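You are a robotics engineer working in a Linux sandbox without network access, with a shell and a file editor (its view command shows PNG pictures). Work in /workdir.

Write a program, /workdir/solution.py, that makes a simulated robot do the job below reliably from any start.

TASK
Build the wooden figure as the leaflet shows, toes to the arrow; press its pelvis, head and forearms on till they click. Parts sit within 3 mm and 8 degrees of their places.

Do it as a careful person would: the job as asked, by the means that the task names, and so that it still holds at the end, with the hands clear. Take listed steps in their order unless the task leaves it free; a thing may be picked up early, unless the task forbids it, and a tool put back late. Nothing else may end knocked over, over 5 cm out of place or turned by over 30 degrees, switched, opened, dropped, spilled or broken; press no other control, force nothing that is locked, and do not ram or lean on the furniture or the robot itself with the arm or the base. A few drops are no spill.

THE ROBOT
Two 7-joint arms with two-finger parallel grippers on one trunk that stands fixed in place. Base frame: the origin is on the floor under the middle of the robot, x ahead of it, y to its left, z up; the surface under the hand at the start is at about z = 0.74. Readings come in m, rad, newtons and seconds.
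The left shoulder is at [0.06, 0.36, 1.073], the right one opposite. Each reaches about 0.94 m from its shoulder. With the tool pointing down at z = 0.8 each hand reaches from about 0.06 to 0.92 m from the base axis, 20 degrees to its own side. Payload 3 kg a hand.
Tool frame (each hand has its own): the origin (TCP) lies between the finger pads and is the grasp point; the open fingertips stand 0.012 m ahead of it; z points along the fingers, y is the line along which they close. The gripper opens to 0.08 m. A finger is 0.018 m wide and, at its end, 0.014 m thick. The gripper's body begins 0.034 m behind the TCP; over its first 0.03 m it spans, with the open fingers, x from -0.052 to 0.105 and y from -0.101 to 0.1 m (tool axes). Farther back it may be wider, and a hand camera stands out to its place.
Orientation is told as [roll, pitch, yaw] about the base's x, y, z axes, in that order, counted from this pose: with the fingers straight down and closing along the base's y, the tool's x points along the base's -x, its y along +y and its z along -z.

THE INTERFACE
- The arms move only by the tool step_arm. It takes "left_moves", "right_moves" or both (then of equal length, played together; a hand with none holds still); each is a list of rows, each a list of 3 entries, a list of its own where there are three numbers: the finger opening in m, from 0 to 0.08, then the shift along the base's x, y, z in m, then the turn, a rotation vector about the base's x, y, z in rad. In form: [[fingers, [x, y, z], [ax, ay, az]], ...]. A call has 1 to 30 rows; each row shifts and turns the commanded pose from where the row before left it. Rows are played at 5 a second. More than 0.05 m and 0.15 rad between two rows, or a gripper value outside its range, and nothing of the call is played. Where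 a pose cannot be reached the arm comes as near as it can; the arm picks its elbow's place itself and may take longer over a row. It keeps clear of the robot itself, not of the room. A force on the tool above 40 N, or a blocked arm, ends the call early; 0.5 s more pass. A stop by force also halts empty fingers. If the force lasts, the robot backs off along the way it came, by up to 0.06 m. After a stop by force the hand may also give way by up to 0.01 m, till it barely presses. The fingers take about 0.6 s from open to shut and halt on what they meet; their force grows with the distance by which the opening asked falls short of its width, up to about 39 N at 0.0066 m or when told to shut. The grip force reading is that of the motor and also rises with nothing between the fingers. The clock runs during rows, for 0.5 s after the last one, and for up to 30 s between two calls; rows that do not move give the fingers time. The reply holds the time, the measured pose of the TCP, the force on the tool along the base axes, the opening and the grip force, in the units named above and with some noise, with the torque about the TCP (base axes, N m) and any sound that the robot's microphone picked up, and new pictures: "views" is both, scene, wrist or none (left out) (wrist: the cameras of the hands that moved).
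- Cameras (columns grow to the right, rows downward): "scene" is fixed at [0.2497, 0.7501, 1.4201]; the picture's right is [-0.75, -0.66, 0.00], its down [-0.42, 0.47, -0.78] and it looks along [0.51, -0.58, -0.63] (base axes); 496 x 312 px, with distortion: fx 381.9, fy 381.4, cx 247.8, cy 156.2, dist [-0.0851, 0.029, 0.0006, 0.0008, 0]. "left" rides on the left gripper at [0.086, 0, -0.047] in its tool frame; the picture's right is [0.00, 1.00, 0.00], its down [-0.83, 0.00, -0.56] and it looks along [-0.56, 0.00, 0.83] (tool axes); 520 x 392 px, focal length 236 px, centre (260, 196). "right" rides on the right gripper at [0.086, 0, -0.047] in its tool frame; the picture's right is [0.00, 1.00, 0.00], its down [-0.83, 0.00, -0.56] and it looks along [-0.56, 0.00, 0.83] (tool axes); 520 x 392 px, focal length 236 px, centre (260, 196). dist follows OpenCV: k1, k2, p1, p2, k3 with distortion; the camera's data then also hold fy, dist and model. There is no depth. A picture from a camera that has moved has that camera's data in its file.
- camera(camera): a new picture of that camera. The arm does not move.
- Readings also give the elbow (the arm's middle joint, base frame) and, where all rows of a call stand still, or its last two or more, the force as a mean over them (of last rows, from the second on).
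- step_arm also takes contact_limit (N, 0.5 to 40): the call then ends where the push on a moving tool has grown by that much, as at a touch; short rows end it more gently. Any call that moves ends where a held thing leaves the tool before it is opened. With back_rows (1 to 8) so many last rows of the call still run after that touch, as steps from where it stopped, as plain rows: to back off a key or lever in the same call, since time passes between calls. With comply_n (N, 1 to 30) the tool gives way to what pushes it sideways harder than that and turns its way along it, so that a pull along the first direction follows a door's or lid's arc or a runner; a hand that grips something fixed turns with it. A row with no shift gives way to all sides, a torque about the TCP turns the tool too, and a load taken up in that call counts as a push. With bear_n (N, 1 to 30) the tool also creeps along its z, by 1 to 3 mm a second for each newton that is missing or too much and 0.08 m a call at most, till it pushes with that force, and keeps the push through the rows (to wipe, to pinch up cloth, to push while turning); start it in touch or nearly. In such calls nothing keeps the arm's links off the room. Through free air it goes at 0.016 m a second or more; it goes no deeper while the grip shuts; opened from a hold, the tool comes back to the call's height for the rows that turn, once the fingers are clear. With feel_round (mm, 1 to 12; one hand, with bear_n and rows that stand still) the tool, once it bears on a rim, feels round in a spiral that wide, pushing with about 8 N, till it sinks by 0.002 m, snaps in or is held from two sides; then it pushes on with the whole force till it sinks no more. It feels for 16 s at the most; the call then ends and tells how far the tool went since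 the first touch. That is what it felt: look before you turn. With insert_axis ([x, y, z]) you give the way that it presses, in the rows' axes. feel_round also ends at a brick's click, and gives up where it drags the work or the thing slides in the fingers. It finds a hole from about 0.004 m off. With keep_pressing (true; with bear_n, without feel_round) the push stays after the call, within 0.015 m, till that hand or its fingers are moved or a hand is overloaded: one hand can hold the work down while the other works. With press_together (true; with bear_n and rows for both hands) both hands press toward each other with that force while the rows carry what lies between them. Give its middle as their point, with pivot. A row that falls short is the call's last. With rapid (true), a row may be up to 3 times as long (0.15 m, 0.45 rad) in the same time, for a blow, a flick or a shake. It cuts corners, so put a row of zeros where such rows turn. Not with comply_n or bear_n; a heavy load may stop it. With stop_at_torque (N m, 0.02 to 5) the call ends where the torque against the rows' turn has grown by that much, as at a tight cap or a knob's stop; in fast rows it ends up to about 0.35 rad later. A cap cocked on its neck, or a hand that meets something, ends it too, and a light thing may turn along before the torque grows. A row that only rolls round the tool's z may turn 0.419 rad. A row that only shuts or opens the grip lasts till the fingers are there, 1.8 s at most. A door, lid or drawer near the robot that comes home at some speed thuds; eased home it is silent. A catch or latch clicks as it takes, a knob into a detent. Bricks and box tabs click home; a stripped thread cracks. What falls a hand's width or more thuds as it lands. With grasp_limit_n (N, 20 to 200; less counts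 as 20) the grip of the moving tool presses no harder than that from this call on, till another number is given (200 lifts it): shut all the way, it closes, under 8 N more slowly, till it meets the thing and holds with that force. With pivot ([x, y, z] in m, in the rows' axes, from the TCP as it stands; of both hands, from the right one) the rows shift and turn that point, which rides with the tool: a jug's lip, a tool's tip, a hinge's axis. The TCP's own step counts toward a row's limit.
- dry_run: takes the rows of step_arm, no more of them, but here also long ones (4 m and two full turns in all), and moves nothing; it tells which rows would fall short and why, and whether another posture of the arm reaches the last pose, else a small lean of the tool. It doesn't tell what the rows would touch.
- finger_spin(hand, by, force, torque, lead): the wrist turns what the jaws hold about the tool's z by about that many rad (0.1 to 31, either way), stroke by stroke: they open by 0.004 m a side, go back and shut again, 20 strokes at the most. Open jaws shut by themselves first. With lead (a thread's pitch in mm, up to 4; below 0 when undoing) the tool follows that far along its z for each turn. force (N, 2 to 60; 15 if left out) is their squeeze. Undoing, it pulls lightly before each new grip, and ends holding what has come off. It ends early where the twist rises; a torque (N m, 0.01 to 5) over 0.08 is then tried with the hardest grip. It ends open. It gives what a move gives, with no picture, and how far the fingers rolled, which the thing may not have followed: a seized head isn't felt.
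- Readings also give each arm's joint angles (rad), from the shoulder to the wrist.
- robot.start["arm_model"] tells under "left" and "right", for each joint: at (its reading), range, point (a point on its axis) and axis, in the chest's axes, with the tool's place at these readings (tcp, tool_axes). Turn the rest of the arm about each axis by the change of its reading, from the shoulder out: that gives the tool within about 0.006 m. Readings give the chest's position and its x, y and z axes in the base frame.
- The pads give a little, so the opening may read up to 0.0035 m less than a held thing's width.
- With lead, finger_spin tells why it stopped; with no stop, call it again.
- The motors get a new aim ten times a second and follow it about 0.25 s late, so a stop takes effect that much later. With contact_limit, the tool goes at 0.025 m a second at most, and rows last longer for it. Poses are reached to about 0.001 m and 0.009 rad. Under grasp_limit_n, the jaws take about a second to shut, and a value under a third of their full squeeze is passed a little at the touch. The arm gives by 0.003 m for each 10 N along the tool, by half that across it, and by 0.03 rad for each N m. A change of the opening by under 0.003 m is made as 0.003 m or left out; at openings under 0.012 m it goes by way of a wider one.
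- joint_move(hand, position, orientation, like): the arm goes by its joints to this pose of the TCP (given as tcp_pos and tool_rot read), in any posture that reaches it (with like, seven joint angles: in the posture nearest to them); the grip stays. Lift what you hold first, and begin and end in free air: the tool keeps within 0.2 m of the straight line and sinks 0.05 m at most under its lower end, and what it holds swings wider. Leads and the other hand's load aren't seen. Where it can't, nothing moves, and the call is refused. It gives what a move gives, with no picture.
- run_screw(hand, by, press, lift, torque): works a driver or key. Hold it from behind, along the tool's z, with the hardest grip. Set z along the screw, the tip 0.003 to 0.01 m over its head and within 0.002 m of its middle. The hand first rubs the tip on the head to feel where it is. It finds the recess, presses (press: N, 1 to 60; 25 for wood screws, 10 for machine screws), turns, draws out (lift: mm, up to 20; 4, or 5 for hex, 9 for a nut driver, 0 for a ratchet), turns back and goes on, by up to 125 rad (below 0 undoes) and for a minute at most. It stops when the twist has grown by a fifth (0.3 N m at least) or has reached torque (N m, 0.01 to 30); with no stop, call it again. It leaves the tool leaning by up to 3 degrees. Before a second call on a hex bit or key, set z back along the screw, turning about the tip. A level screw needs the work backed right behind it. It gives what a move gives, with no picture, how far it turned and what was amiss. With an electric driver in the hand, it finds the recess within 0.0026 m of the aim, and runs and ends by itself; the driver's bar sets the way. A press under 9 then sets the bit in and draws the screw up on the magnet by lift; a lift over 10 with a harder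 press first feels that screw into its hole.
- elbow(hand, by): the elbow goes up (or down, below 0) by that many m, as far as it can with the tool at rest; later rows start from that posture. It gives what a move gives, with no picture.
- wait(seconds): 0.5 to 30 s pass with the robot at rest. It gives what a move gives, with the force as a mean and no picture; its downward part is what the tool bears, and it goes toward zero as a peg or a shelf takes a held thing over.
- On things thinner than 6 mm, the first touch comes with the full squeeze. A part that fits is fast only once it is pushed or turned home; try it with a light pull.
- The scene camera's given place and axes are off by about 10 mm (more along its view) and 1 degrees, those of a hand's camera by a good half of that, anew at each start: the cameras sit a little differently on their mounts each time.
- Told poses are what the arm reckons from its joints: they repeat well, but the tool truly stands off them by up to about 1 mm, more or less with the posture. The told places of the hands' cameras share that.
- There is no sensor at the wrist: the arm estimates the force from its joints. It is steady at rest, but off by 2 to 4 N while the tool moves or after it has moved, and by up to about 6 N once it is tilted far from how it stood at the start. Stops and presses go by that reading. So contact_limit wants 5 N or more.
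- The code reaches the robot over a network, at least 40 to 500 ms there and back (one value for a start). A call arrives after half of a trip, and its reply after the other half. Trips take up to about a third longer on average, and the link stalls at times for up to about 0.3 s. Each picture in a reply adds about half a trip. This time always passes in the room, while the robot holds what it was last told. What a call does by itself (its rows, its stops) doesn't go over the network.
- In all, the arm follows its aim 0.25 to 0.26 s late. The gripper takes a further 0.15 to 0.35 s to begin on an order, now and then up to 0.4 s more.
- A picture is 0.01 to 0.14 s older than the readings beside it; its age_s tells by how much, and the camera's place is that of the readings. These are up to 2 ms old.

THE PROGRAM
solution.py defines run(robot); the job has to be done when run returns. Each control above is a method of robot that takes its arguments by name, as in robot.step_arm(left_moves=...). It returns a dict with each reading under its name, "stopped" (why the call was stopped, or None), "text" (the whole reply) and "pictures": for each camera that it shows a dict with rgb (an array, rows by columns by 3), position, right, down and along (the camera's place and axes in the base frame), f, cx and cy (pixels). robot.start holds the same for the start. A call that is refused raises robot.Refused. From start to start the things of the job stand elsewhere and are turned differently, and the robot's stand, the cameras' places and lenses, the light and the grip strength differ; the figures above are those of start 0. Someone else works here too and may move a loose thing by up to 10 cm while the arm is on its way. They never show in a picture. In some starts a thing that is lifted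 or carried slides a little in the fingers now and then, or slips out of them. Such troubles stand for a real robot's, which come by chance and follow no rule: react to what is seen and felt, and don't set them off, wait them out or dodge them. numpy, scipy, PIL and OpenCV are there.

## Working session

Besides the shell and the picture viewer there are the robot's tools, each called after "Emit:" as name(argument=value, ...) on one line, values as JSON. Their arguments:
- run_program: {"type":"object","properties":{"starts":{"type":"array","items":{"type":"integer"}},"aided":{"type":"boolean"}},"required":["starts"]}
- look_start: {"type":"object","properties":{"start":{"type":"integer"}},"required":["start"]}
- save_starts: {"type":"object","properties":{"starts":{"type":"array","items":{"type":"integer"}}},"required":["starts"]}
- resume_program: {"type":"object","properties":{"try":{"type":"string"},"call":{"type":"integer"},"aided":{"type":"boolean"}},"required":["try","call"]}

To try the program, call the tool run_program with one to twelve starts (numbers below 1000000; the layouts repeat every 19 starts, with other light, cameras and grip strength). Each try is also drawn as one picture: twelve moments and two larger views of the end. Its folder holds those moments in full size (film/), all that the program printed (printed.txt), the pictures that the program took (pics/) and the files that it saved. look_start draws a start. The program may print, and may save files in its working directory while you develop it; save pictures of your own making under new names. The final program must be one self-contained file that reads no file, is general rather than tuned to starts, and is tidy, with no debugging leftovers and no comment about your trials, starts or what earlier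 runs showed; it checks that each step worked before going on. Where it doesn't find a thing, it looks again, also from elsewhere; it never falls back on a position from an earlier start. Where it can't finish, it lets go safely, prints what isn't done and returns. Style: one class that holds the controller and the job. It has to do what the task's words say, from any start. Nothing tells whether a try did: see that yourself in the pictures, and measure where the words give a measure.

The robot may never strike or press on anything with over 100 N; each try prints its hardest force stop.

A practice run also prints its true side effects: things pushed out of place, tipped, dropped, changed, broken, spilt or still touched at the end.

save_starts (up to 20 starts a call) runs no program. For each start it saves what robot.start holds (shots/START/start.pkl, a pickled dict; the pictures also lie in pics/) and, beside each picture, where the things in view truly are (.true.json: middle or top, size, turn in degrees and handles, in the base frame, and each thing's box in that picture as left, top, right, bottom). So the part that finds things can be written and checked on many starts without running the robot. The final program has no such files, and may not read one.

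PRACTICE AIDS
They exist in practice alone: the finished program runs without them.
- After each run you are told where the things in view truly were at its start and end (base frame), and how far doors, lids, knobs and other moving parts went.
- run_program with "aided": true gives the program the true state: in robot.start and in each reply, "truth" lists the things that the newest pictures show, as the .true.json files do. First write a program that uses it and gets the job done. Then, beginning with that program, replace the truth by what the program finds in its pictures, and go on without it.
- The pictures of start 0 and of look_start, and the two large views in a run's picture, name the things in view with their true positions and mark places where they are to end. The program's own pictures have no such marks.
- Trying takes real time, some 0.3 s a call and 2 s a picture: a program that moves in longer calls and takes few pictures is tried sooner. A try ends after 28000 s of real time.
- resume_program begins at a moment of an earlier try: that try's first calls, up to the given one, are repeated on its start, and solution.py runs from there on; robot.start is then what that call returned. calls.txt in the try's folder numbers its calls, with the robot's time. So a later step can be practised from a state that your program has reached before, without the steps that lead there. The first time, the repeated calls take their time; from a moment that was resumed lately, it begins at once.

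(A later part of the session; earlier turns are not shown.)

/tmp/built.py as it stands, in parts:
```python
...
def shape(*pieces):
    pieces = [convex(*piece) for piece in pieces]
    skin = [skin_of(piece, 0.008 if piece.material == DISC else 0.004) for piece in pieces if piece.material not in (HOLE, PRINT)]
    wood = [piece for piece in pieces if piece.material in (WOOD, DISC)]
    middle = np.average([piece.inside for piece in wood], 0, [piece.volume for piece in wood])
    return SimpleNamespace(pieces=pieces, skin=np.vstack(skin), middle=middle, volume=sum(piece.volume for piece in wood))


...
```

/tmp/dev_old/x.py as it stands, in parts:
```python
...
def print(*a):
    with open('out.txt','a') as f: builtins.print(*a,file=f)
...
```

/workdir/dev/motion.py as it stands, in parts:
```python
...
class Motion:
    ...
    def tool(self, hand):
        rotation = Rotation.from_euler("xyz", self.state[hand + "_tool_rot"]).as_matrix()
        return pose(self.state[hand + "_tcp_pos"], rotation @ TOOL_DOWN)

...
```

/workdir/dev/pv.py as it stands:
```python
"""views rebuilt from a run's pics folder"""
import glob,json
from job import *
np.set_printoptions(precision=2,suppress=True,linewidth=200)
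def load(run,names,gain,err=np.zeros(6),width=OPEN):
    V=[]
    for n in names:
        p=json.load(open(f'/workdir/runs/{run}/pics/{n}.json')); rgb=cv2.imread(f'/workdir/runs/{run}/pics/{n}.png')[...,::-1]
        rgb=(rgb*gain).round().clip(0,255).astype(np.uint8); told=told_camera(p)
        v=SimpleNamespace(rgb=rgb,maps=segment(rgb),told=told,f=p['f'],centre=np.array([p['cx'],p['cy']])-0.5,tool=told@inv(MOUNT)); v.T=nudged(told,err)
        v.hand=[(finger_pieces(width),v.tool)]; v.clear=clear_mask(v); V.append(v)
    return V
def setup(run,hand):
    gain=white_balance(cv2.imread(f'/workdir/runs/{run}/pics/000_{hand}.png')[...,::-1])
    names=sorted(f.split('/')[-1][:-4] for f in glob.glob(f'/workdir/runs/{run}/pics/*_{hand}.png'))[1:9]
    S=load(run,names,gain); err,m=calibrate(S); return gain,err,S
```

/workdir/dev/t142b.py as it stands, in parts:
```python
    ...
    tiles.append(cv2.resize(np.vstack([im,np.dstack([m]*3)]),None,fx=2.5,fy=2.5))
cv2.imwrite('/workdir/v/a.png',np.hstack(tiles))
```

View /workdir/runs/050_start152/film.png

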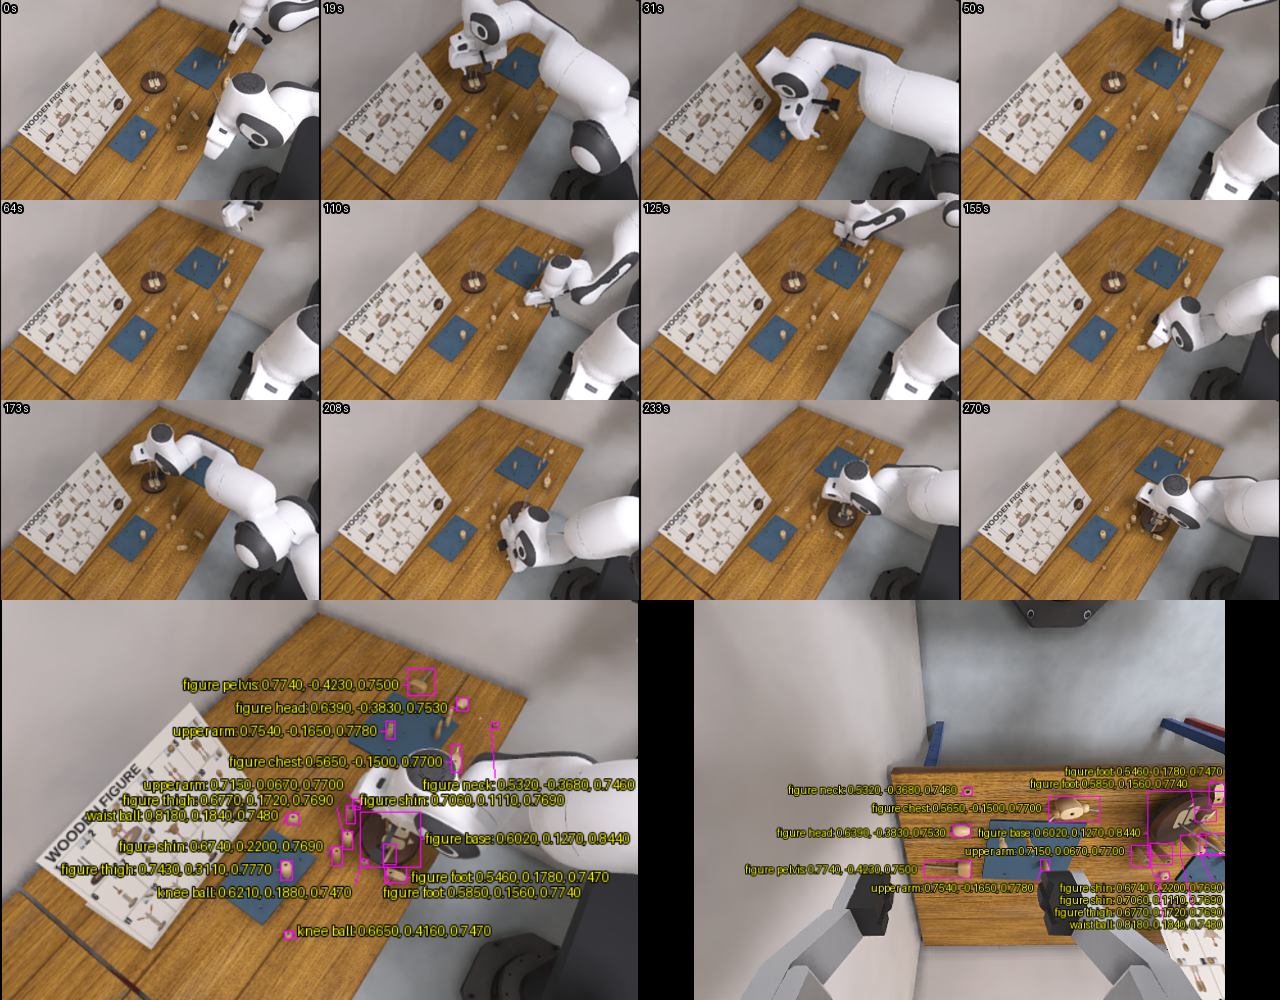

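```bash
cd /workdir/dev; export OPENBLAS_NUM_THREADS=1; cat > t152.py <<'E'
from pv import *
from builtins import print
run='050_start152'
gain,err,S=setup(run,'left')
names=['099_left','102_left','107_left','108_left','112_left','117_left','118_left']
V=load(run,names,gain,err)
tiles=[]
for n,v in zip(names,V):
    im=np.ascontiguousarray(v.rgb[...,::-1]); cv2.putText(im,n,(4,14),0,0.5,(0,255,255),1); tiles.append(cv2.resize(im,None,fx=.8,fy=.8))
    print(n,1000*v.tool[:3,3],v.tool[:3,2],v.tool[:3,0])
tiles.append(cv2.resize(cv2.imread(sorted(glob.glob(f'/workdir/runs/{run}/film/*'))[-2]),tiles[0].shape[1::-1]))
cv2.imwrite('/workdir/v/a.png',np.vstack([np.hstack(tiles[k:k+4]) for k in range(0,8,4)]))
E
python3 t152.py; cat harness.py | head -120
```

```text
099_left [602.77   0.12 897.41] [ 0.46 -0.   -0.89] [-0.89  0.   -0.46]
102_left [576.36   0.31 951.08] [ 0.45 -0.   -0.89] [-0.89  0.   -0.45]
107_left [547.54 282.28 813.6 ] [ 0.18  0.19 -0.96] [-0.67 -0.69 -0.26]
108_left [604.75 227.57 813.5 ] [ 0.18  0.19 -0.96] [-0.67 -0.69 -0.26]
112_left [588.31 266.36 800.82] [ 0.19  0.18 -0.97] [-0.69 -0.68 -0.26]
117_left [ 624.55   50.07 1021.08] [ 0.17 -0.2  -0.97] [-0.62  0.74 -0.26]
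118_left [ 564.33   -0.63 1021.25] [ 0.17 -0.2  -0.97] [-0.62  0.74 -0.26]
"""dev wrapper: logs everything, saves views and per-step states"""
import re, sys, os, time, pickle, traceback, builtins
import job, sight, find, motion
from job import *
np.set_printoptions(precision=1,suppress=True,linewidth=200)
NAMES={'figure base':'base','figure foot':'foot','figure shin':'shin','knee ball':'knee','figure thigh':'thigh','waist ball':'waist','figure chest':'chest','figure neck':'neck','upper arm':'upper arm','figure pelvis':'pelvis','figure head':'head','figure forearm':'forearm'}
def log(*a):
    with open('out.txt','a') as f: builtins.print(*a,file=f)
def job_print(t):
    if not t.startswith('Mishap'): builtins.print(t[:200])
    elif not isinstance(sys.exc_info()[1],Stuck): log('!! Error',traceback.format_exc()[-700:])
job.print=job_print
mm=lambda v:np.asarray(v)*1000
def stuck_init(self,*a): Exception.__init__(self,*a); log('!! STUCK',*a,'@',traceback.extract_stack()[-2].name)
Stuck.__init__=stuck_init
_fit=sight.fit; LAST={'fit':(0,0,0)}
def fit_spy(*a,**k): r=_fit(*a,**k); LAST['fit']=r; return r
sight.fit=job.fit=fit_spy
def sh(): return f'sh{LAST["fit"][1]:.2f}/{LAST["fit"][2]}'
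class Dev(Job):
    tries=8
    def __init__(s,robot,saved=None):
        if saved: s.__dict__.update(saved); s.robot=robot; s.state.update(robot.start); s.patch()
        else: super().__init__(robot); s.n=0
        s.nv=0; s.vf=open('views.pkl','wb'); s.t0=time.time()
    def patch(s):
        for k,v in vars(Job(SimpleNamespace(start=s.state))).items(): s.__dict__.setdefault(k,v)
        for k,t in figure_seats().items():
            if k!='base': s.seats[k].at,s.seats[k].pin,s.seats[k].spins=t.at,t.pin,t.spins; s.seats[k].__dict__.setdefault('threaded',False)
            s.seats[k].on_base=t.on_base; p=s.seats[k].part
            if p is not None: p.__dict__.setdefault('carrier',None if k=='base' else s.seats[k].carrier.part); p.__dict__.setdefault('height',TABLE+t.on_base[2,3])
        if s.base_home is None and s.site is not None: s.base_home=facing(s.site)
        for p in s.parts:
            for k,v in (('carrier',None),('height',TABLE),('sure',True)): p.__dict__.setdefault(k,v)
    first=0
    def steps(s):
        s.list=super().steps()[s.first:int(open('/workdir/dev/last.txt').read())+1 if os.path.exists('/workdir/dev/last.txt') else None]; s.step=s.first-1; return s.list
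    def persist(s,step,*a,**k):
        if step==s.park: return super().persist(step,*a,**k)
        s.step+=1; log(f'== step {s.step} {s.list[s.step-s.first][0]} c{s.n} t{s.state["time"]:.1f} real{time.time()-s.t0:.0f}')
        d={k:v for k,v in s.__dict__.items() if k not in('robot','vf','list')}; d['state']={k:v for k,v in s.state.items() if k!='pictures'}
        pickle.dump(d,open(f'state{s.step}.pkl','wb'))
        return super().persist(step,*a,tries=min(s.tries,k['tries']))
    def call(s,control,**a):
        try: r=super().call(control,**a)
        except s.robot.Refused as e: log('   refused',control,str(e)[:260],'from',np.round(s.joints(a['hand']),2).tolist() if 'hand' in a else '','like',np.round(a.get('like',0),2).tolist()); raise
        s.n+=1
        with open('joints.pkl','ab') as f: pickle.dump(dict(n=s.n,control=control,args=a,text=r['text'],time=r['time'],q={h:s.joints(h) for h in HANDS},tool={h:s.tool(h) for h in HANDS}),f)
        ex=[l for l in r['text'].split('\n') if not l.startswith(('left_','right_','time','chest','stop')) and 'joints allow' not in l and 'hardest press' not in l]
        hs=[h for h in HANDS if h+'_moves' in a or a.get('hand')==h]
        if r['stopped'] or ex or a.get('contact_limit',0)>10 or traceback.extract_stack()[-2].name=='press':
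            log(f"   c{s.n} {control} lim={a.get('contact_limit')}",re.sub(r'stopped in |the force on the tool|\(\w+ hand\)','',str(r['stopped']))[:70],ex,*[f"{h[0]} F{np.array(r[h+'_contact_force'])} p{mm(r[h+'_tcp_pos'])}" for h in hs])
        return r
    def look(s,hand,*g,**k):
        s.state.pop('pictures',None)
        try: return super().look(hand,*g,**k)
        finally:
            p=s.state.get('pictures',{}).get(hand)
            if p is not None:
                part=s.held[hand]; pickle.dump(dict(png=cv2.imencode('.png',p['rgb'])[1],told=told_camera(p),err=s.mount_error[hand],gain=s.gains[hand],f=p['f'],centre=np.array([p['cx'],p['cy']])-0.5,tool=s.tool(hand),width=s.width(hand),side=hand,call=s.n,step=getattr(s,'step',-1),
                    held=(part.kind,part.grip) if part else None,held_number=part.number if part else None,numbers=[q.number for q in s.standing()],mounted=[q.mounted for q in s.standing()],
                    tools={h:(s.tool(h),s.width(h),(s.held[h].kind,s.held[h].grip) if s.held[h] else None) for h in HANDS},
                    bodies=[(q.kind,q.T) for q in s.standing()],boards=s.boards,truth=s.state.get('truth')),s.vf); s.vf.flush(); s.nv+=1
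    def terr(s,part,T=None):
        T=part.T if T is None else T
        if T is None: return ''
        c=np.vstack([p.corners for p in SHAPES[part.kind].pieces]); c=apply(T,(c.min(0)+c.max(0))/2)
        ts=[t for t in s.state.get('truth') or [] if NAMES.get(t['name'])==part.kind]
        if not ts: return ''
        t=min(ts,key=lambda t:np.linalg.norm(c-t['centre'])); return f"err{mm(c-t['centre'])} tilt{np.degrees(np.arccos(T[2,2].clip(-1,1))):.0f}/{t['tilt']} yaw{np.degrees(np.arctan2(T[1,0],T[0,0])):.0f}/{t['yaw']:.0f}"
    def measure_grip(s,hand,view,settling):
        p=s.held[hand]; g=p.grip
        try: super().measure_grip(hand,view,settling)
        finally:
            m=SHAPES[p.kind].middle; d=mm(apply(p.grip,m)-apply(g,m)); a=np.degrees(gap(g,p.grip)[1])
            if abs(d).max()>0.5 or abs(a).max()>1 or LAST['fit'][1]<0.7: log(f'   v{s.nv} grip {p.kind} d{d} a{a}',sh(),s.terr(p,view.tool@p.grip))
    def measure_mounted(s,p,views,tip=None):
        g=p.T
        try: super().measure_mounted(p,views,tip)
        finally: log(f'   v{s.nv-1} carrier {p.kind} d{mm(p.T[:3,3]-g[:3,3])} a{np.degrees(gap(g,p.T)[1])}',sh(),s.terr(p))
    def recognise(s,p,views):
        g=p.T; super().recognise(p,views); m=SHAPES[p.kind].middle; log(f'   v{s.nv-1} see {p.kind} d{mm(apply(p.T,m)-apply(g,m))}',sh(),s.terr(p))
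    def sits(s,p,views,least):
        r=super().sits(p,views,least); log(f'   v{s.nv-1} sits {p.kind} {r} d{mm(gap(p.T,LAST["fit"][0])[0])}',sh(),f'w{wood_share(p.kind,LAST["fit"][0],views,s.bodies(p)):.2f}',s.terr(p)); return r
    def refit(s,p,views,tip):
        r=super().refit(p,views,tip)
        if not r: log(f'   v{s.nv-1} weak {p.kind}',sh())
        return r
    def take_stock(s,views):
        super().take_stock(views); log(f'v{s.nv} stock missing',[p.kind for p in s.parts if p.T is None],'lying',[p.kind for p in s.standing() if p.T[2,2]<0.95 and not p.mounted])
    def explore(s):
        super().explore(); log('scene',np.round([s.front,s.back,s.end],2).tolist(),len(s.boards),*[mm(e) for e in s.mount_error.values()])
        pickle.dump({'T':[p.T for p in s.parts]}|{k:getattr(s,k) for k in ('boards','fixtures','front','back','end')}|{'start':{k:v for k,v in s.robot.start.items() if k not in('pictures','truth')}},open('scene.pkl','wb'))
    def grip(s,plan):
        g=plan.grasp; log(f'c{s.n} grip {plan.part.kind} {plan.hand} at{mm(plan.part.T[:3,3])} tilt{np.degrees(np.arccos(-g.tool[2,2].clip(-1,1))):.0f} w{mm(g.width):.0f}+{mm(g.opening-g.width):.0f} cost{plan.cost:.1f}'); super().grip(plan)
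    def put_down(s,hand,goals):
        p=s.held[hand]; super().put_down(hand,goals); log(f'   put {p.kind} at{mm(p.T[:3,3])} z{p.T[2,2]:.2f}',sh())
    def over_seat(s,hand,seat):
        r=super().over_seat(hand,seat); log(f'   v{s.nv-1} c{s.n} over seat {mm(r)} pin{mm(seat.pin):.0f} F{np.array(s.state[hand+"_contact_force"])}'); return r
    def foot_angle(s,seat):
        a=super().foot_angle(seat); log(f'   v{s.nv-1} foot angle {np.degrees(a):.1f}',sh(),s.terr(seat.part)); return a
    def swing_chest(s,a): log(f'   swing {np.degrees(a):.1f}'); super().swing_chest(a)
    def nudge(s,seat,a,b): log(f'   nudge {np.degrees(a):.1f} -> {np.degrees(b):.1f}'); super().nudge(seat,a,b)
def run(robot,cls=Dev):
    first,saved=0,None
    if os.path.exists('/workdir/dev/resume.txt'):
        r,first=open('/workdir/dev/resume.txt').read().split(); first=int(first); saved=pickle.load(open(f'/workdir/runs/{r}/state{first}.pkl','rb'))
    d=cls(robot,saved)
    d.first=first
    try: d.build(); builtins.print('done',d.n,d.nv,d.state['time'])
    except Exception as e: log(traceback.format_exc()[-900:]); builtins.print('failed',repr(e))
```

View /workdir/v/a.png

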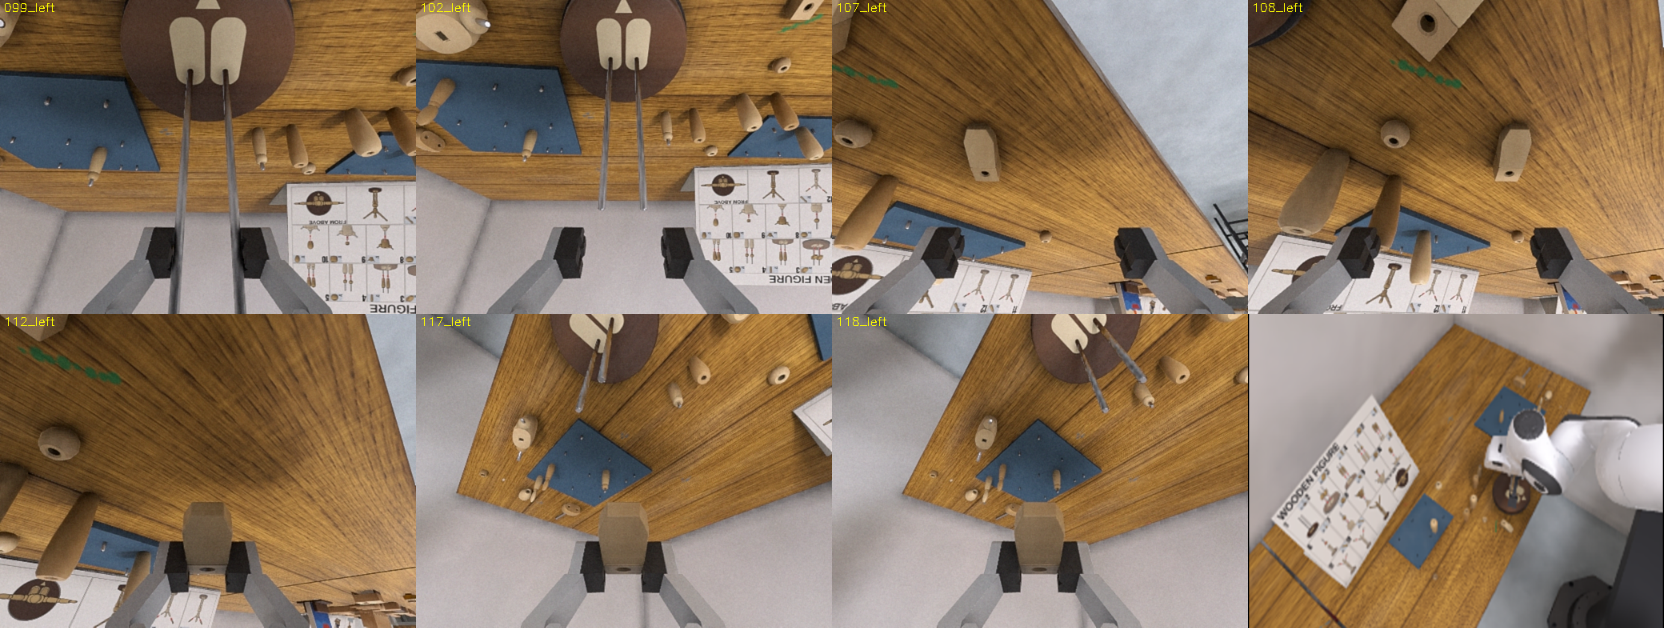

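```bash
cd /workdir; sed -n 1,55p runs/050_start152/calls.txt | tr '\n' ';'; cat > solution.py <<'E'
def run(robot):
    s = robot.start
    print(s["time"], s["stopped"], s["left_tcp_pos"], s["left_tool_rot"], s["left_contact_force"])
    r = robot.camera(camera="scene")
    for t in r.get("truth", []):
        if "base" in t["name"]: print(t)
E
```

```text
1 2.5 s joint_move;2 4.5 s joint_move;3 5.3 s step_arm;4 8.0 s joint_move;5 8.9 s step_arm;6 11.4 s joint_move;7 12.3 s step_arm;8 15.5 s joint_move;9 16.4 s step_arm;10 19.0 s joint_move;11 19.9 s step_arm;12 21.8 s joint_move;13 22.7 s step_arm;14 25.7 s joint_move;15 26.6 s step_arm;16 29.8 s joint_move;17 30.7 s step_arm;18 37.4 s joint_move;19 39.4 s joint_move;20 40.3 s step_arm;21 42.4 s joint_move;22 43.2 s step_arm;23 45.8 s joint_move;24 46.7 s step_arm;25 49.9 s joint_move;26 50.8 s step_arm;27 52.7 s joint_move;28 53.6 s step_arm;29 55.5 s joint_move;30 56.5 s step_arm;31 59.5 s joint_move;32 60.4 s step_arm;33 63.6 s joint_move;34 64.5 s step_arm;35 97.1 s joint_move;36 98.0 s step_arm;37 100.3 s step_arm;38 104.0 s step_arm;39 106.6 s step_arm;40 108.4 s step_arm;41 110.5 s step_arm;42 113.9 s joint_move;43 116.2 s joint_move;44 117.1 s step_arm;45 119.8 s step_arm;46 121.9 s step_arm;47 122.8 s step_arm;48 124.8 s step_arm;49 127.1 s step_arm;50 136.6 s joint_move;51 140.0 s joint_move;52 140.9 s step_arm;53 143.2 s step_arm;54 146.4 s step_arm;55 149.1 s step_arm;
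```

Emit:
resume_program(try="050_start152", call=91, aided=true)

```text
start 152: the program ran to its end; ended at 225 s after 1 calls; force stops 1, the hardest at 40 N; side effects: fig foot0 is still touched; picture: runs/051_start152/film.png
truly, at the start (base frame, m): figure base middle [0.881, 0.034, 0.832], turned -132.0 degrees; figure foot middle [0.578, 0.256, 0.747], turned -45.0 degrees; figure shin middle [0.674, 0.22, 0.769], turned -12.0 degrees; knee ball middle [0.665, 0.416, 0.747], turned -174.0 degrees; figure thigh middle [0.743, 0.311, 0.777], turned -125.0 degrees; figure foot middle [0.611, 0.089, 0.747], turned -109.0 degrees; figure shin middle [0.706, 0.111, 0.769], turned 148.0 degrees; knee ball middle [0.621, 0.188, 0.747], turned 153.0 degrees; figure thigh middle [0.677, 0.172, 0.769], turned 14.0 degrees; waist ball middle [0.818, 0.184, 0.748], turned -92.0 degrees; figure chest middle [0.565, -0.15, 0.77], turned 105.0 degrees; figure neck middle [0.532, -0.368, 0.746], turned 135.0 degrees; upper arm middle [0.715, 0.067, 0.77], turned 77.0 degrees; upper arm middle [0.754, -0.165, 0.778], turned 93.0 degrees; figure pelvis middle [0.556, -0.045, 0.75], turned 45.0 degrees; figure head middle [0.639, -0.383, 0.753], turned -5.0 degrees
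truly, at the end (base frame, m): figure base middle [0.585, 0.061, 0.832], turned -90.0 degrees; figure foot middle [0.625, 0.137, 0.934], turned -105.0 degrees; figure shin middle [0.674, 0.22, 0.769], turned -12.0 degrees; knee ball middle [0.665, 0.416, 0.747], turned -174.0 degrees; figure thigh middle [0.743, 0.311, 0.777], turned -125.0 degrees; figure foot middle [0.546, 0.164, 0.747], turned -90.0 degrees; figure shin middle [0.706, 0.111, 0.769], turned 148.0 degrees; knee ball middle [0.621, 0.188, 0.747], turned 153.0 degrees; figure thigh middle [0.677, 0.172, 0.769], turned 14.0 degrees; waist ball middle [0.818, 0.184, 0.748], turned -92.0 degrees; figure chest middle [0.565, -0.15, 0.77], turned 105.0 degrees; figure neck middle [0.532, -0.368, 0.746], turned 135.0 degrees; upper arm middle [0.715, 0.067, 0.77], turned 77.0 degrees; upper arm middle [0.754, -0.165, 0.778], turned 93.0 degrees; figure pelvis middle [0.774, -0.423, 0.75], turned 0.0 degrees; figure head middle [0.639, -0.383, 0.753], turned -5.0 degrees
224.2 None [0.6381, 0.133, 0.9403] [0.042, -0.199, -0.281] [1.4, 1.3, 0.3]
{'name': 'figure base', 'centre': [0.585, 0.061, 0.832], 'size': [0.136, 0.136, 0.184], 'yaw': -90.0, 'tilt': 0, 'foot_top_z': [0.74, 0.924]}
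```

Emit:
resume_program(try="050_start152", call=82, aided=true)

```text
start 152: the program ran to its end; ended at 204 s after 1 calls; force stops 1, the hardest at 40 N; side effects: fig base is still touched; picture: runs/052_start152/film.png
truly, at the start (base frame, m): figure base middle [0.881, 0.034, 0.832], turned -132.0 degrees; figure foot middle [0.578, 0.256, 0.747], turned -45.0 degrees; figure shin middle [0.674, 0.22, 0.769], turned -12.0 degrees; knee ball middle [0.665, 0.416, 0.747], turned -174.0 degrees; figure thigh middle [0.743, 0.311, 0.777], turned -125.0 degrees; figure foot middle [0.611, 0.089, 0.747], turned -109.0 degrees; figure shin middle [0.706, 0.111, 0.769], turned 148.0 degrees; knee ball middle [0.621, 0.188, 0.747], turned 153.0 degrees; figure thigh middle [0.677, 0.172, 0.769], turned 14.0 degrees; waist ball middle [0.818, 0.184, 0.748], turned -92.0 degrees; figure chest middle [0.565, -0.15, 0.77], turned 105.0 degrees; figure neck middle [0.532, -0.368, 0.746], turned 135.0 degrees; upper arm middle [0.715, 0.067, 0.77], turned 77.0 degrees; upper arm middle [0.754, -0.165, 0.778], turned 93.0 degrees; figure pelvis middle [0.556, -0.045, 0.75], turned 45.0 degrees; figure head middle [0.639, -0.383, 0.753], turned -5.0 degrees
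truly, at the end (base frame, m): figure base middle [0.585, 0.061, 0.832], turned -90.0 degrees; figure foot middle [0.578, 0.256, 0.747], turned -45.0 degrees; figure shin middle [0.674, 0.22, 0.769], turned -12.0 degrees; knee ball middle [0.665, 0.416, 0.747], turned -174.0 degrees; figure thigh middle [0.743, 0.311, 0.777], turned -125.0 degrees; figure foot middle [0.546, 0.164, 0.747], turned -90.0 degrees; figure shin middle [0.706, 0.111, 0.769], turned 148.0 degrees; knee ball middle [0.621, 0.188, 0.747], turned 153.0 degrees; figure thigh middle [0.677, 0.172, 0.769], turned 14.0 degrees; waist ball middle [0.818, 0.184, 0.748], turned -92.0 degrees; figure chest middle [0.565, -0.15, 0.77], turned 105.0 degrees; figure neck middle [0.532, -0.368, 0.746], turned 135.0 degrees; upper arm middle [0.715, 0.067, 0.77], turned 77.0 degrees; upper arm middle [0.754, -0.165, 0.778], turned 93.0 degrees; figure pelvis middle [0.774, -0.423, 0.75], turned 0.0 degrees; figure head middle [0.639, -0.383, 0.753], turned -5.0 degrees
203.5 stopped (left hand): the force on the tool passed its limit at 40 N (the readings are from after the stop); the commanded pose is now the measured one [0.5995, 0.1768, 0.8841] [0.003, -0.166, 0.032] [0.4, 3.0, 1.3]
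{'name': 'figure base', 'centre': [0.585, 0.061, 0.832], 'size': [0.136, 0.136, 0.184], 'yaw': -90.0, 'tilt': 0, 'foot_top_z': [0.74, 0.924]}
```

Emit:
resume_program(try="050_start152", call=81, aided=true)

```text
start 152: the program ran to its end; ended at 202 s after 1 calls; force stops 0; side effects: none; picture: runs/053_start152/film.png
truly, at the start (base frame, m): figure base middle [0.881, 0.034, 0.832], turned -132.0 degrees; figure foot middle [0.578, 0.256, 0.747], turned -45.0 degrees; figure shin middle [0.674, 0.22, 0.769], turned -12.0 degrees; knee ball middle [0.665, 0.416, 0.747], turned -174.0 degrees; figure thigh middle [0.743, 0.311, 0.777], turned -125.0 degrees; figure foot middle [0.611, 0.089, 0.747], turned -109.0 degrees; figure shin middle [0.706, 0.111, 0.769], turned 148.0 degrees; knee ball middle [0.621, 0.188, 0.747], turned 153.0 degrees; figure thigh middle [0.677, 0.172, 0.769], turned 14.0 degrees; waist ball middle [0.818, 0.184, 0.748], turned -92.0 degrees; figure chest middle [0.565, -0.15, 0.77], turned 105.0 degrees; figure neck middle [0.532, -0.368, 0.746], turned 135.0 degrees; upper arm middle [0.715, 0.067, 0.77], turned 77.0 degrees; upper arm middle [0.754, -0.165, 0.778], turned 93.0 degrees; figure pelvis middle [0.556, -0.045, 0.75], turned 45.0 degrees; figure head middle [0.639, -0.383, 0.753], turned -5.0 degrees
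truly, at the end (base frame, m): figure base middle [0.585, 0.061, 0.832], turned -90.0 degrees; figure foot middle [0.578, 0.256, 0.747], turned -45.0 degrees; figure shin middle [0.674, 0.22, 0.769], turned -12.0 degrees; knee ball middle [0.665, 0.416, 0.747], turned -174.0 degrees; figure thigh middle [0.743, 0.311, 0.777], turned -125.0 degrees; figure foot middle [0.546, 0.164, 0.747], turned -90.0 degrees; figure shin middle [0.706, 0.111, 0.769], turned 148.0 degrees; knee ball middle [0.621, 0.188, 0.747], turned 153.0 degrees; figure thigh middle [0.677, 0.172, 0.769], turned 14.0 degrees; waist ball middle [0.818, 0.184, 0.748], turned -92.0 degrees; figure chest middle [0.565, -0.15, 0.77], turned 105.0 degrees; figure neck middle [0.532, -0.368, 0.746], turned 135.0 degrees; upper arm middle [0.715, 0.067, 0.77], turned 77.0 degrees; upper arm middle [0.754, -0.165, 0.778], turned 93.0 degrees; figure pelvis middle [0.774, -0.423, 0.75], turned 0.0 degrees; figure head middle [0.639, -0.383, 0.753], turned -5.0 degrees
202.0 None [0.6451, 0.1245, 1.0438] [-0.056, -0.51, 0.124] [0.7, 0.3, -0.4]
{'name': 'figure base', 'centre': [0.585, 0.061, 0.832], 'size': [0.136, 0.136, 0.184], 'yaw': -90.0, 'tilt': 0, 'foot_top_z': [0.74, 0.924]}
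```

```bash
cd /workdir; python3 dev/build.py >/dev/null; for f in runs/0[234]*/out.txt; do awk -v f=$f '/^== step/{s=$0} /STUCK the base is not|passed its limit/{print f, substr(s,1,40), substr($0,1,90)}' $f; done | cut -c6- | head -50; grep -c "base is not" runs/04[19]*/printed.txt runs/050*/printed.txt | grep -v ":0"; cat dev/offline.py
```

```text
025_start71/out.txt == step 23 put the left forearm on c1025    c1031 step_arm lim=None row 1 :  passed its limit at 40 N (the readings are from after 
027_start78/out.txt == step 1 stand the base in reach c34 t5 !! STUCK the base is not where it was @ lose
027_start79/out.txt == step 2 put the left foot on c63 t160. !! STUCK the base is not where it was @ lose
042_start97/out.txt == step 23 put the left forearm on c486     c493 step_arm lim=None row 1 :  passed its limit at 40 N (the readings are from after t
044_start102/out.txt == step 1 stand the base in reach c34 t5 !! STUCK the base is not where it was @ lose
044_start105/out.txt == step 16 put the waist on c335 t872.9  !! STUCK the base is not where it was @ lose
046_start111/out.txt == step 1 stand the base in reach c34 t7 !! STUCK the base is not where it was @ lose
046_start117/out.txt == step 1 stand the base in reach c34 t6 !! STUCK the base is not where it was @ lose
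046_start117/out.txt == step 2 put the left foot on c103 t270    c110 step_arm lim=None row 1 :  passed its limit at 40 N (the readings are from after t
047_start107/out.txt == step 2 put the left foot on c80 t243. !! STUCK the base is not where it was @ lose
047_start121/out.txt == step 1 stand the base in reach c34 t6 !! STUCK the base is not where it was @ lose
047_start122/out.txt == step 16 put the waist on c304 t734.8     c312 step_arm lim=None row 1 :  passed its limit at 40 N (the readings are from after t
048_start126/out.txt == step 2 put the left foot on c98 t238. !! STUCK the base is not where it was @ lose
runs/049_start134/printed.txt:1
runs/050_start150/printed.txt:1
runs/050_start152/printed.txt:1
runs/050_start153/printed.txt:1
"""kinematic dry run of the whole job on stored scenes: offline.py 'layouts' [jitter seed]"""
import sys,pickle,time,os,glob,traceback
import job,sight
from job import *
np.set_printoptions(precision=2,suppress=True,linewidth=200)
def make_scenes():
    import data; from collect import unpack
    for d in data.RUNS:
        n=int(d.split('start')[1])%19; f=f'/workdir/scenes/{n}.pkl'
        if os.path.exists(f): continue
        old=not os.path.exists(d+'/data.pkl'); st=pickle.load(open(d+('/log.pkl' if old else '/data.pkl'),'rb'))[0]
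        st={k:v for k,v in st.items() if k not in('pictures','truth')}
        V=[v for v in data.load(d)[0] if v.survey]; data.seg(V,'/workdir/dev/net.pkl'); j=Job(SimpleNamespace(start=st)); j.map_table(V)
        print(n,[p.kind for p in j.parts if p.T is None],[p.kind for p in j.standing() if p.T[2,2]<0.95],np.round([j.front,j.back,j.end],2),flush=True)
        pickle.dump({'start':st,'T':[p.T for p in j.parts],**{k:getattr(j,k) for k in('boards','fixtures','front','back','end')}},open(f,'wb'))
class Off(Job):
    def __init__(s,sc,verbose):
        super().__init__(SimpleNamespace(start=sc['start'],Refused=KeyError)); s.n=0; s.out=[]; s.verbose=verbose; s.expect=0
        for k in('boards','fixtures','front','back','end'): setattr(s,k,sc[k])
        for p,T in zip(s.parts,sc['T']): p.T=T
    def say(s,*a):
        s.out.append(' '.join(map(str,a)))
        if s.verbose: print(*a,flush=True)
    def put(s,h,T,q):
        q,met=settle(s.arms[h],T[None],np.array(q)[None],10,margin=0.03,pull=0.0)
        if not met[0]: s.say('!unreach',h)
        s.state.update({h+'_tcp_pos':T[:3,3],h+'_tool_rot':euler(T[:3,:3]),h+'_joint angles':q[0]})
    def call(s,c,**a):
        s.n+=1
        if c=='joint_move': s.put(a['hand'],pose(a['position'],Rotation.from_euler('xyz',a['orientation']).as_matrix()@TOOL_DOWN),a['like'])
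        for h in HANDS:
            if h+'_moves' in a:
                T=s.tool(h); assert len(a[h+'_moves'])<=30
                for w,d,r in a[h+'_moves']:
                    assert np.linalg.norm(d)<=0.05 and np.linalg.norm(r)<=0.15
                    T=pose(T[:3,3]+d,Rotation.from_rotvec(r).as_matrix()@T[:3,:3])
                s.put(h,T,s.joints(h)); s.state[h+'_grip_width']=w or (s.held[h].width if s.held[h] else s.expect)
        return {'stopped':None,'text':''}
    def look(s,h,*g,**k): return s.slide(h,*g) if g else s.fingers(h,s.opening[h],1)
    def recognise(s,*a): pass
    def measure_mounted(s,*a): pass
    def sits(s,*a): return True
    def explore(s): pass
    def search(s): s.in_doubt=False
    def press(s,hand,seat,clicks): s.clicks=clicks; return True
    def foot_angle(s,seat):
        s.views_of(apply(home_of(seat),[0,-0.01,0.008]),2,0.9); return seat.side*gap(home_of(seat),seat.part.T)[1][2]
    def nudge(s,seat,a,b): super().nudge(seat,a,b); seat.part.T=home_of(seat)@turn(Z,seat.side*b)
    def grip(s,p):
        s.expect=p.grasp.width
        if s.verbose: print(f'{s.n} grip {p.part.kind} {p.hand} {p.part.T[:3,3]} w{s.expect} tilt{np.degrees(np.arccos(-p.grasp.tool[2,2].clip(-1,1))):.0f} cost{p.cost:.1f}',flush=True)
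        super().grip(p)
    def put_down(s,h,g):
        if s.held[h] is s.base: s.say('B')
        p=s.held[h]; super().put_down(h,g)
        if s.verbose: print('   put with up',p.T[2,:3])
        if p.kind=='foot' and -0.5<p.T[2,2]<-0.2: p.T=resting('foot',X*np.sign(p.T[2,0]),np.arctan2(p.T[1,1],p.T[0,1]),np.append(middle_of(p)[:2],s.level(p.T[:3,3])))
        if p.kind=='foot' and p.T[2,2]>0.4: p.T=frame([*p.T[:2,3],s.level(p.T[:3,3])],Z,p.T[:3,0]) if 0 else resting('foot',Z,np.arctan2(p.T[1,1],p.T[0,1])+np.pi/2,np.append(middle_of(p)[:2],s.level(p.T[:3,3])))
    def set_aside(s,p,*a,**k):
        r=super().set_aside(p,*a,**k); s.say('+' if r else 'NO',p.kind); return r
def main():
    job.fit=lambda k,T,*a,**kw:(T,1,100); job.print=lambda t:t.startswith('Not') and print(t[:100])
    for n in eval(sys.argv[1]):
        o=Off(pickle.load(open(f'/workdir/scenes/{n}.pkl','rb')),'-v' in sys.argv); t=time.time()
        Stuck.__init__=lambda self,*a:(Exception.__init__(self,*a),o.say('!!',*a))[0]
        o.persist=lambda step,*a,tries:Job.persist(o,step,*a,tries=2)
        o.build(); r='ok' if all(s.part for s in o.seats.values()) else 'FAIL'
        print(n,r,o.n,f'{time.time()-t:.0f}s site{o.site[:2]}','; '.join(o.out)[:400],flush=True)
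if __name__=='__main__':
    os.makedirs('/workdir/scenes',exist_ok=True)
    make_scenes() if sys.argv[1]=='make' else main()
```

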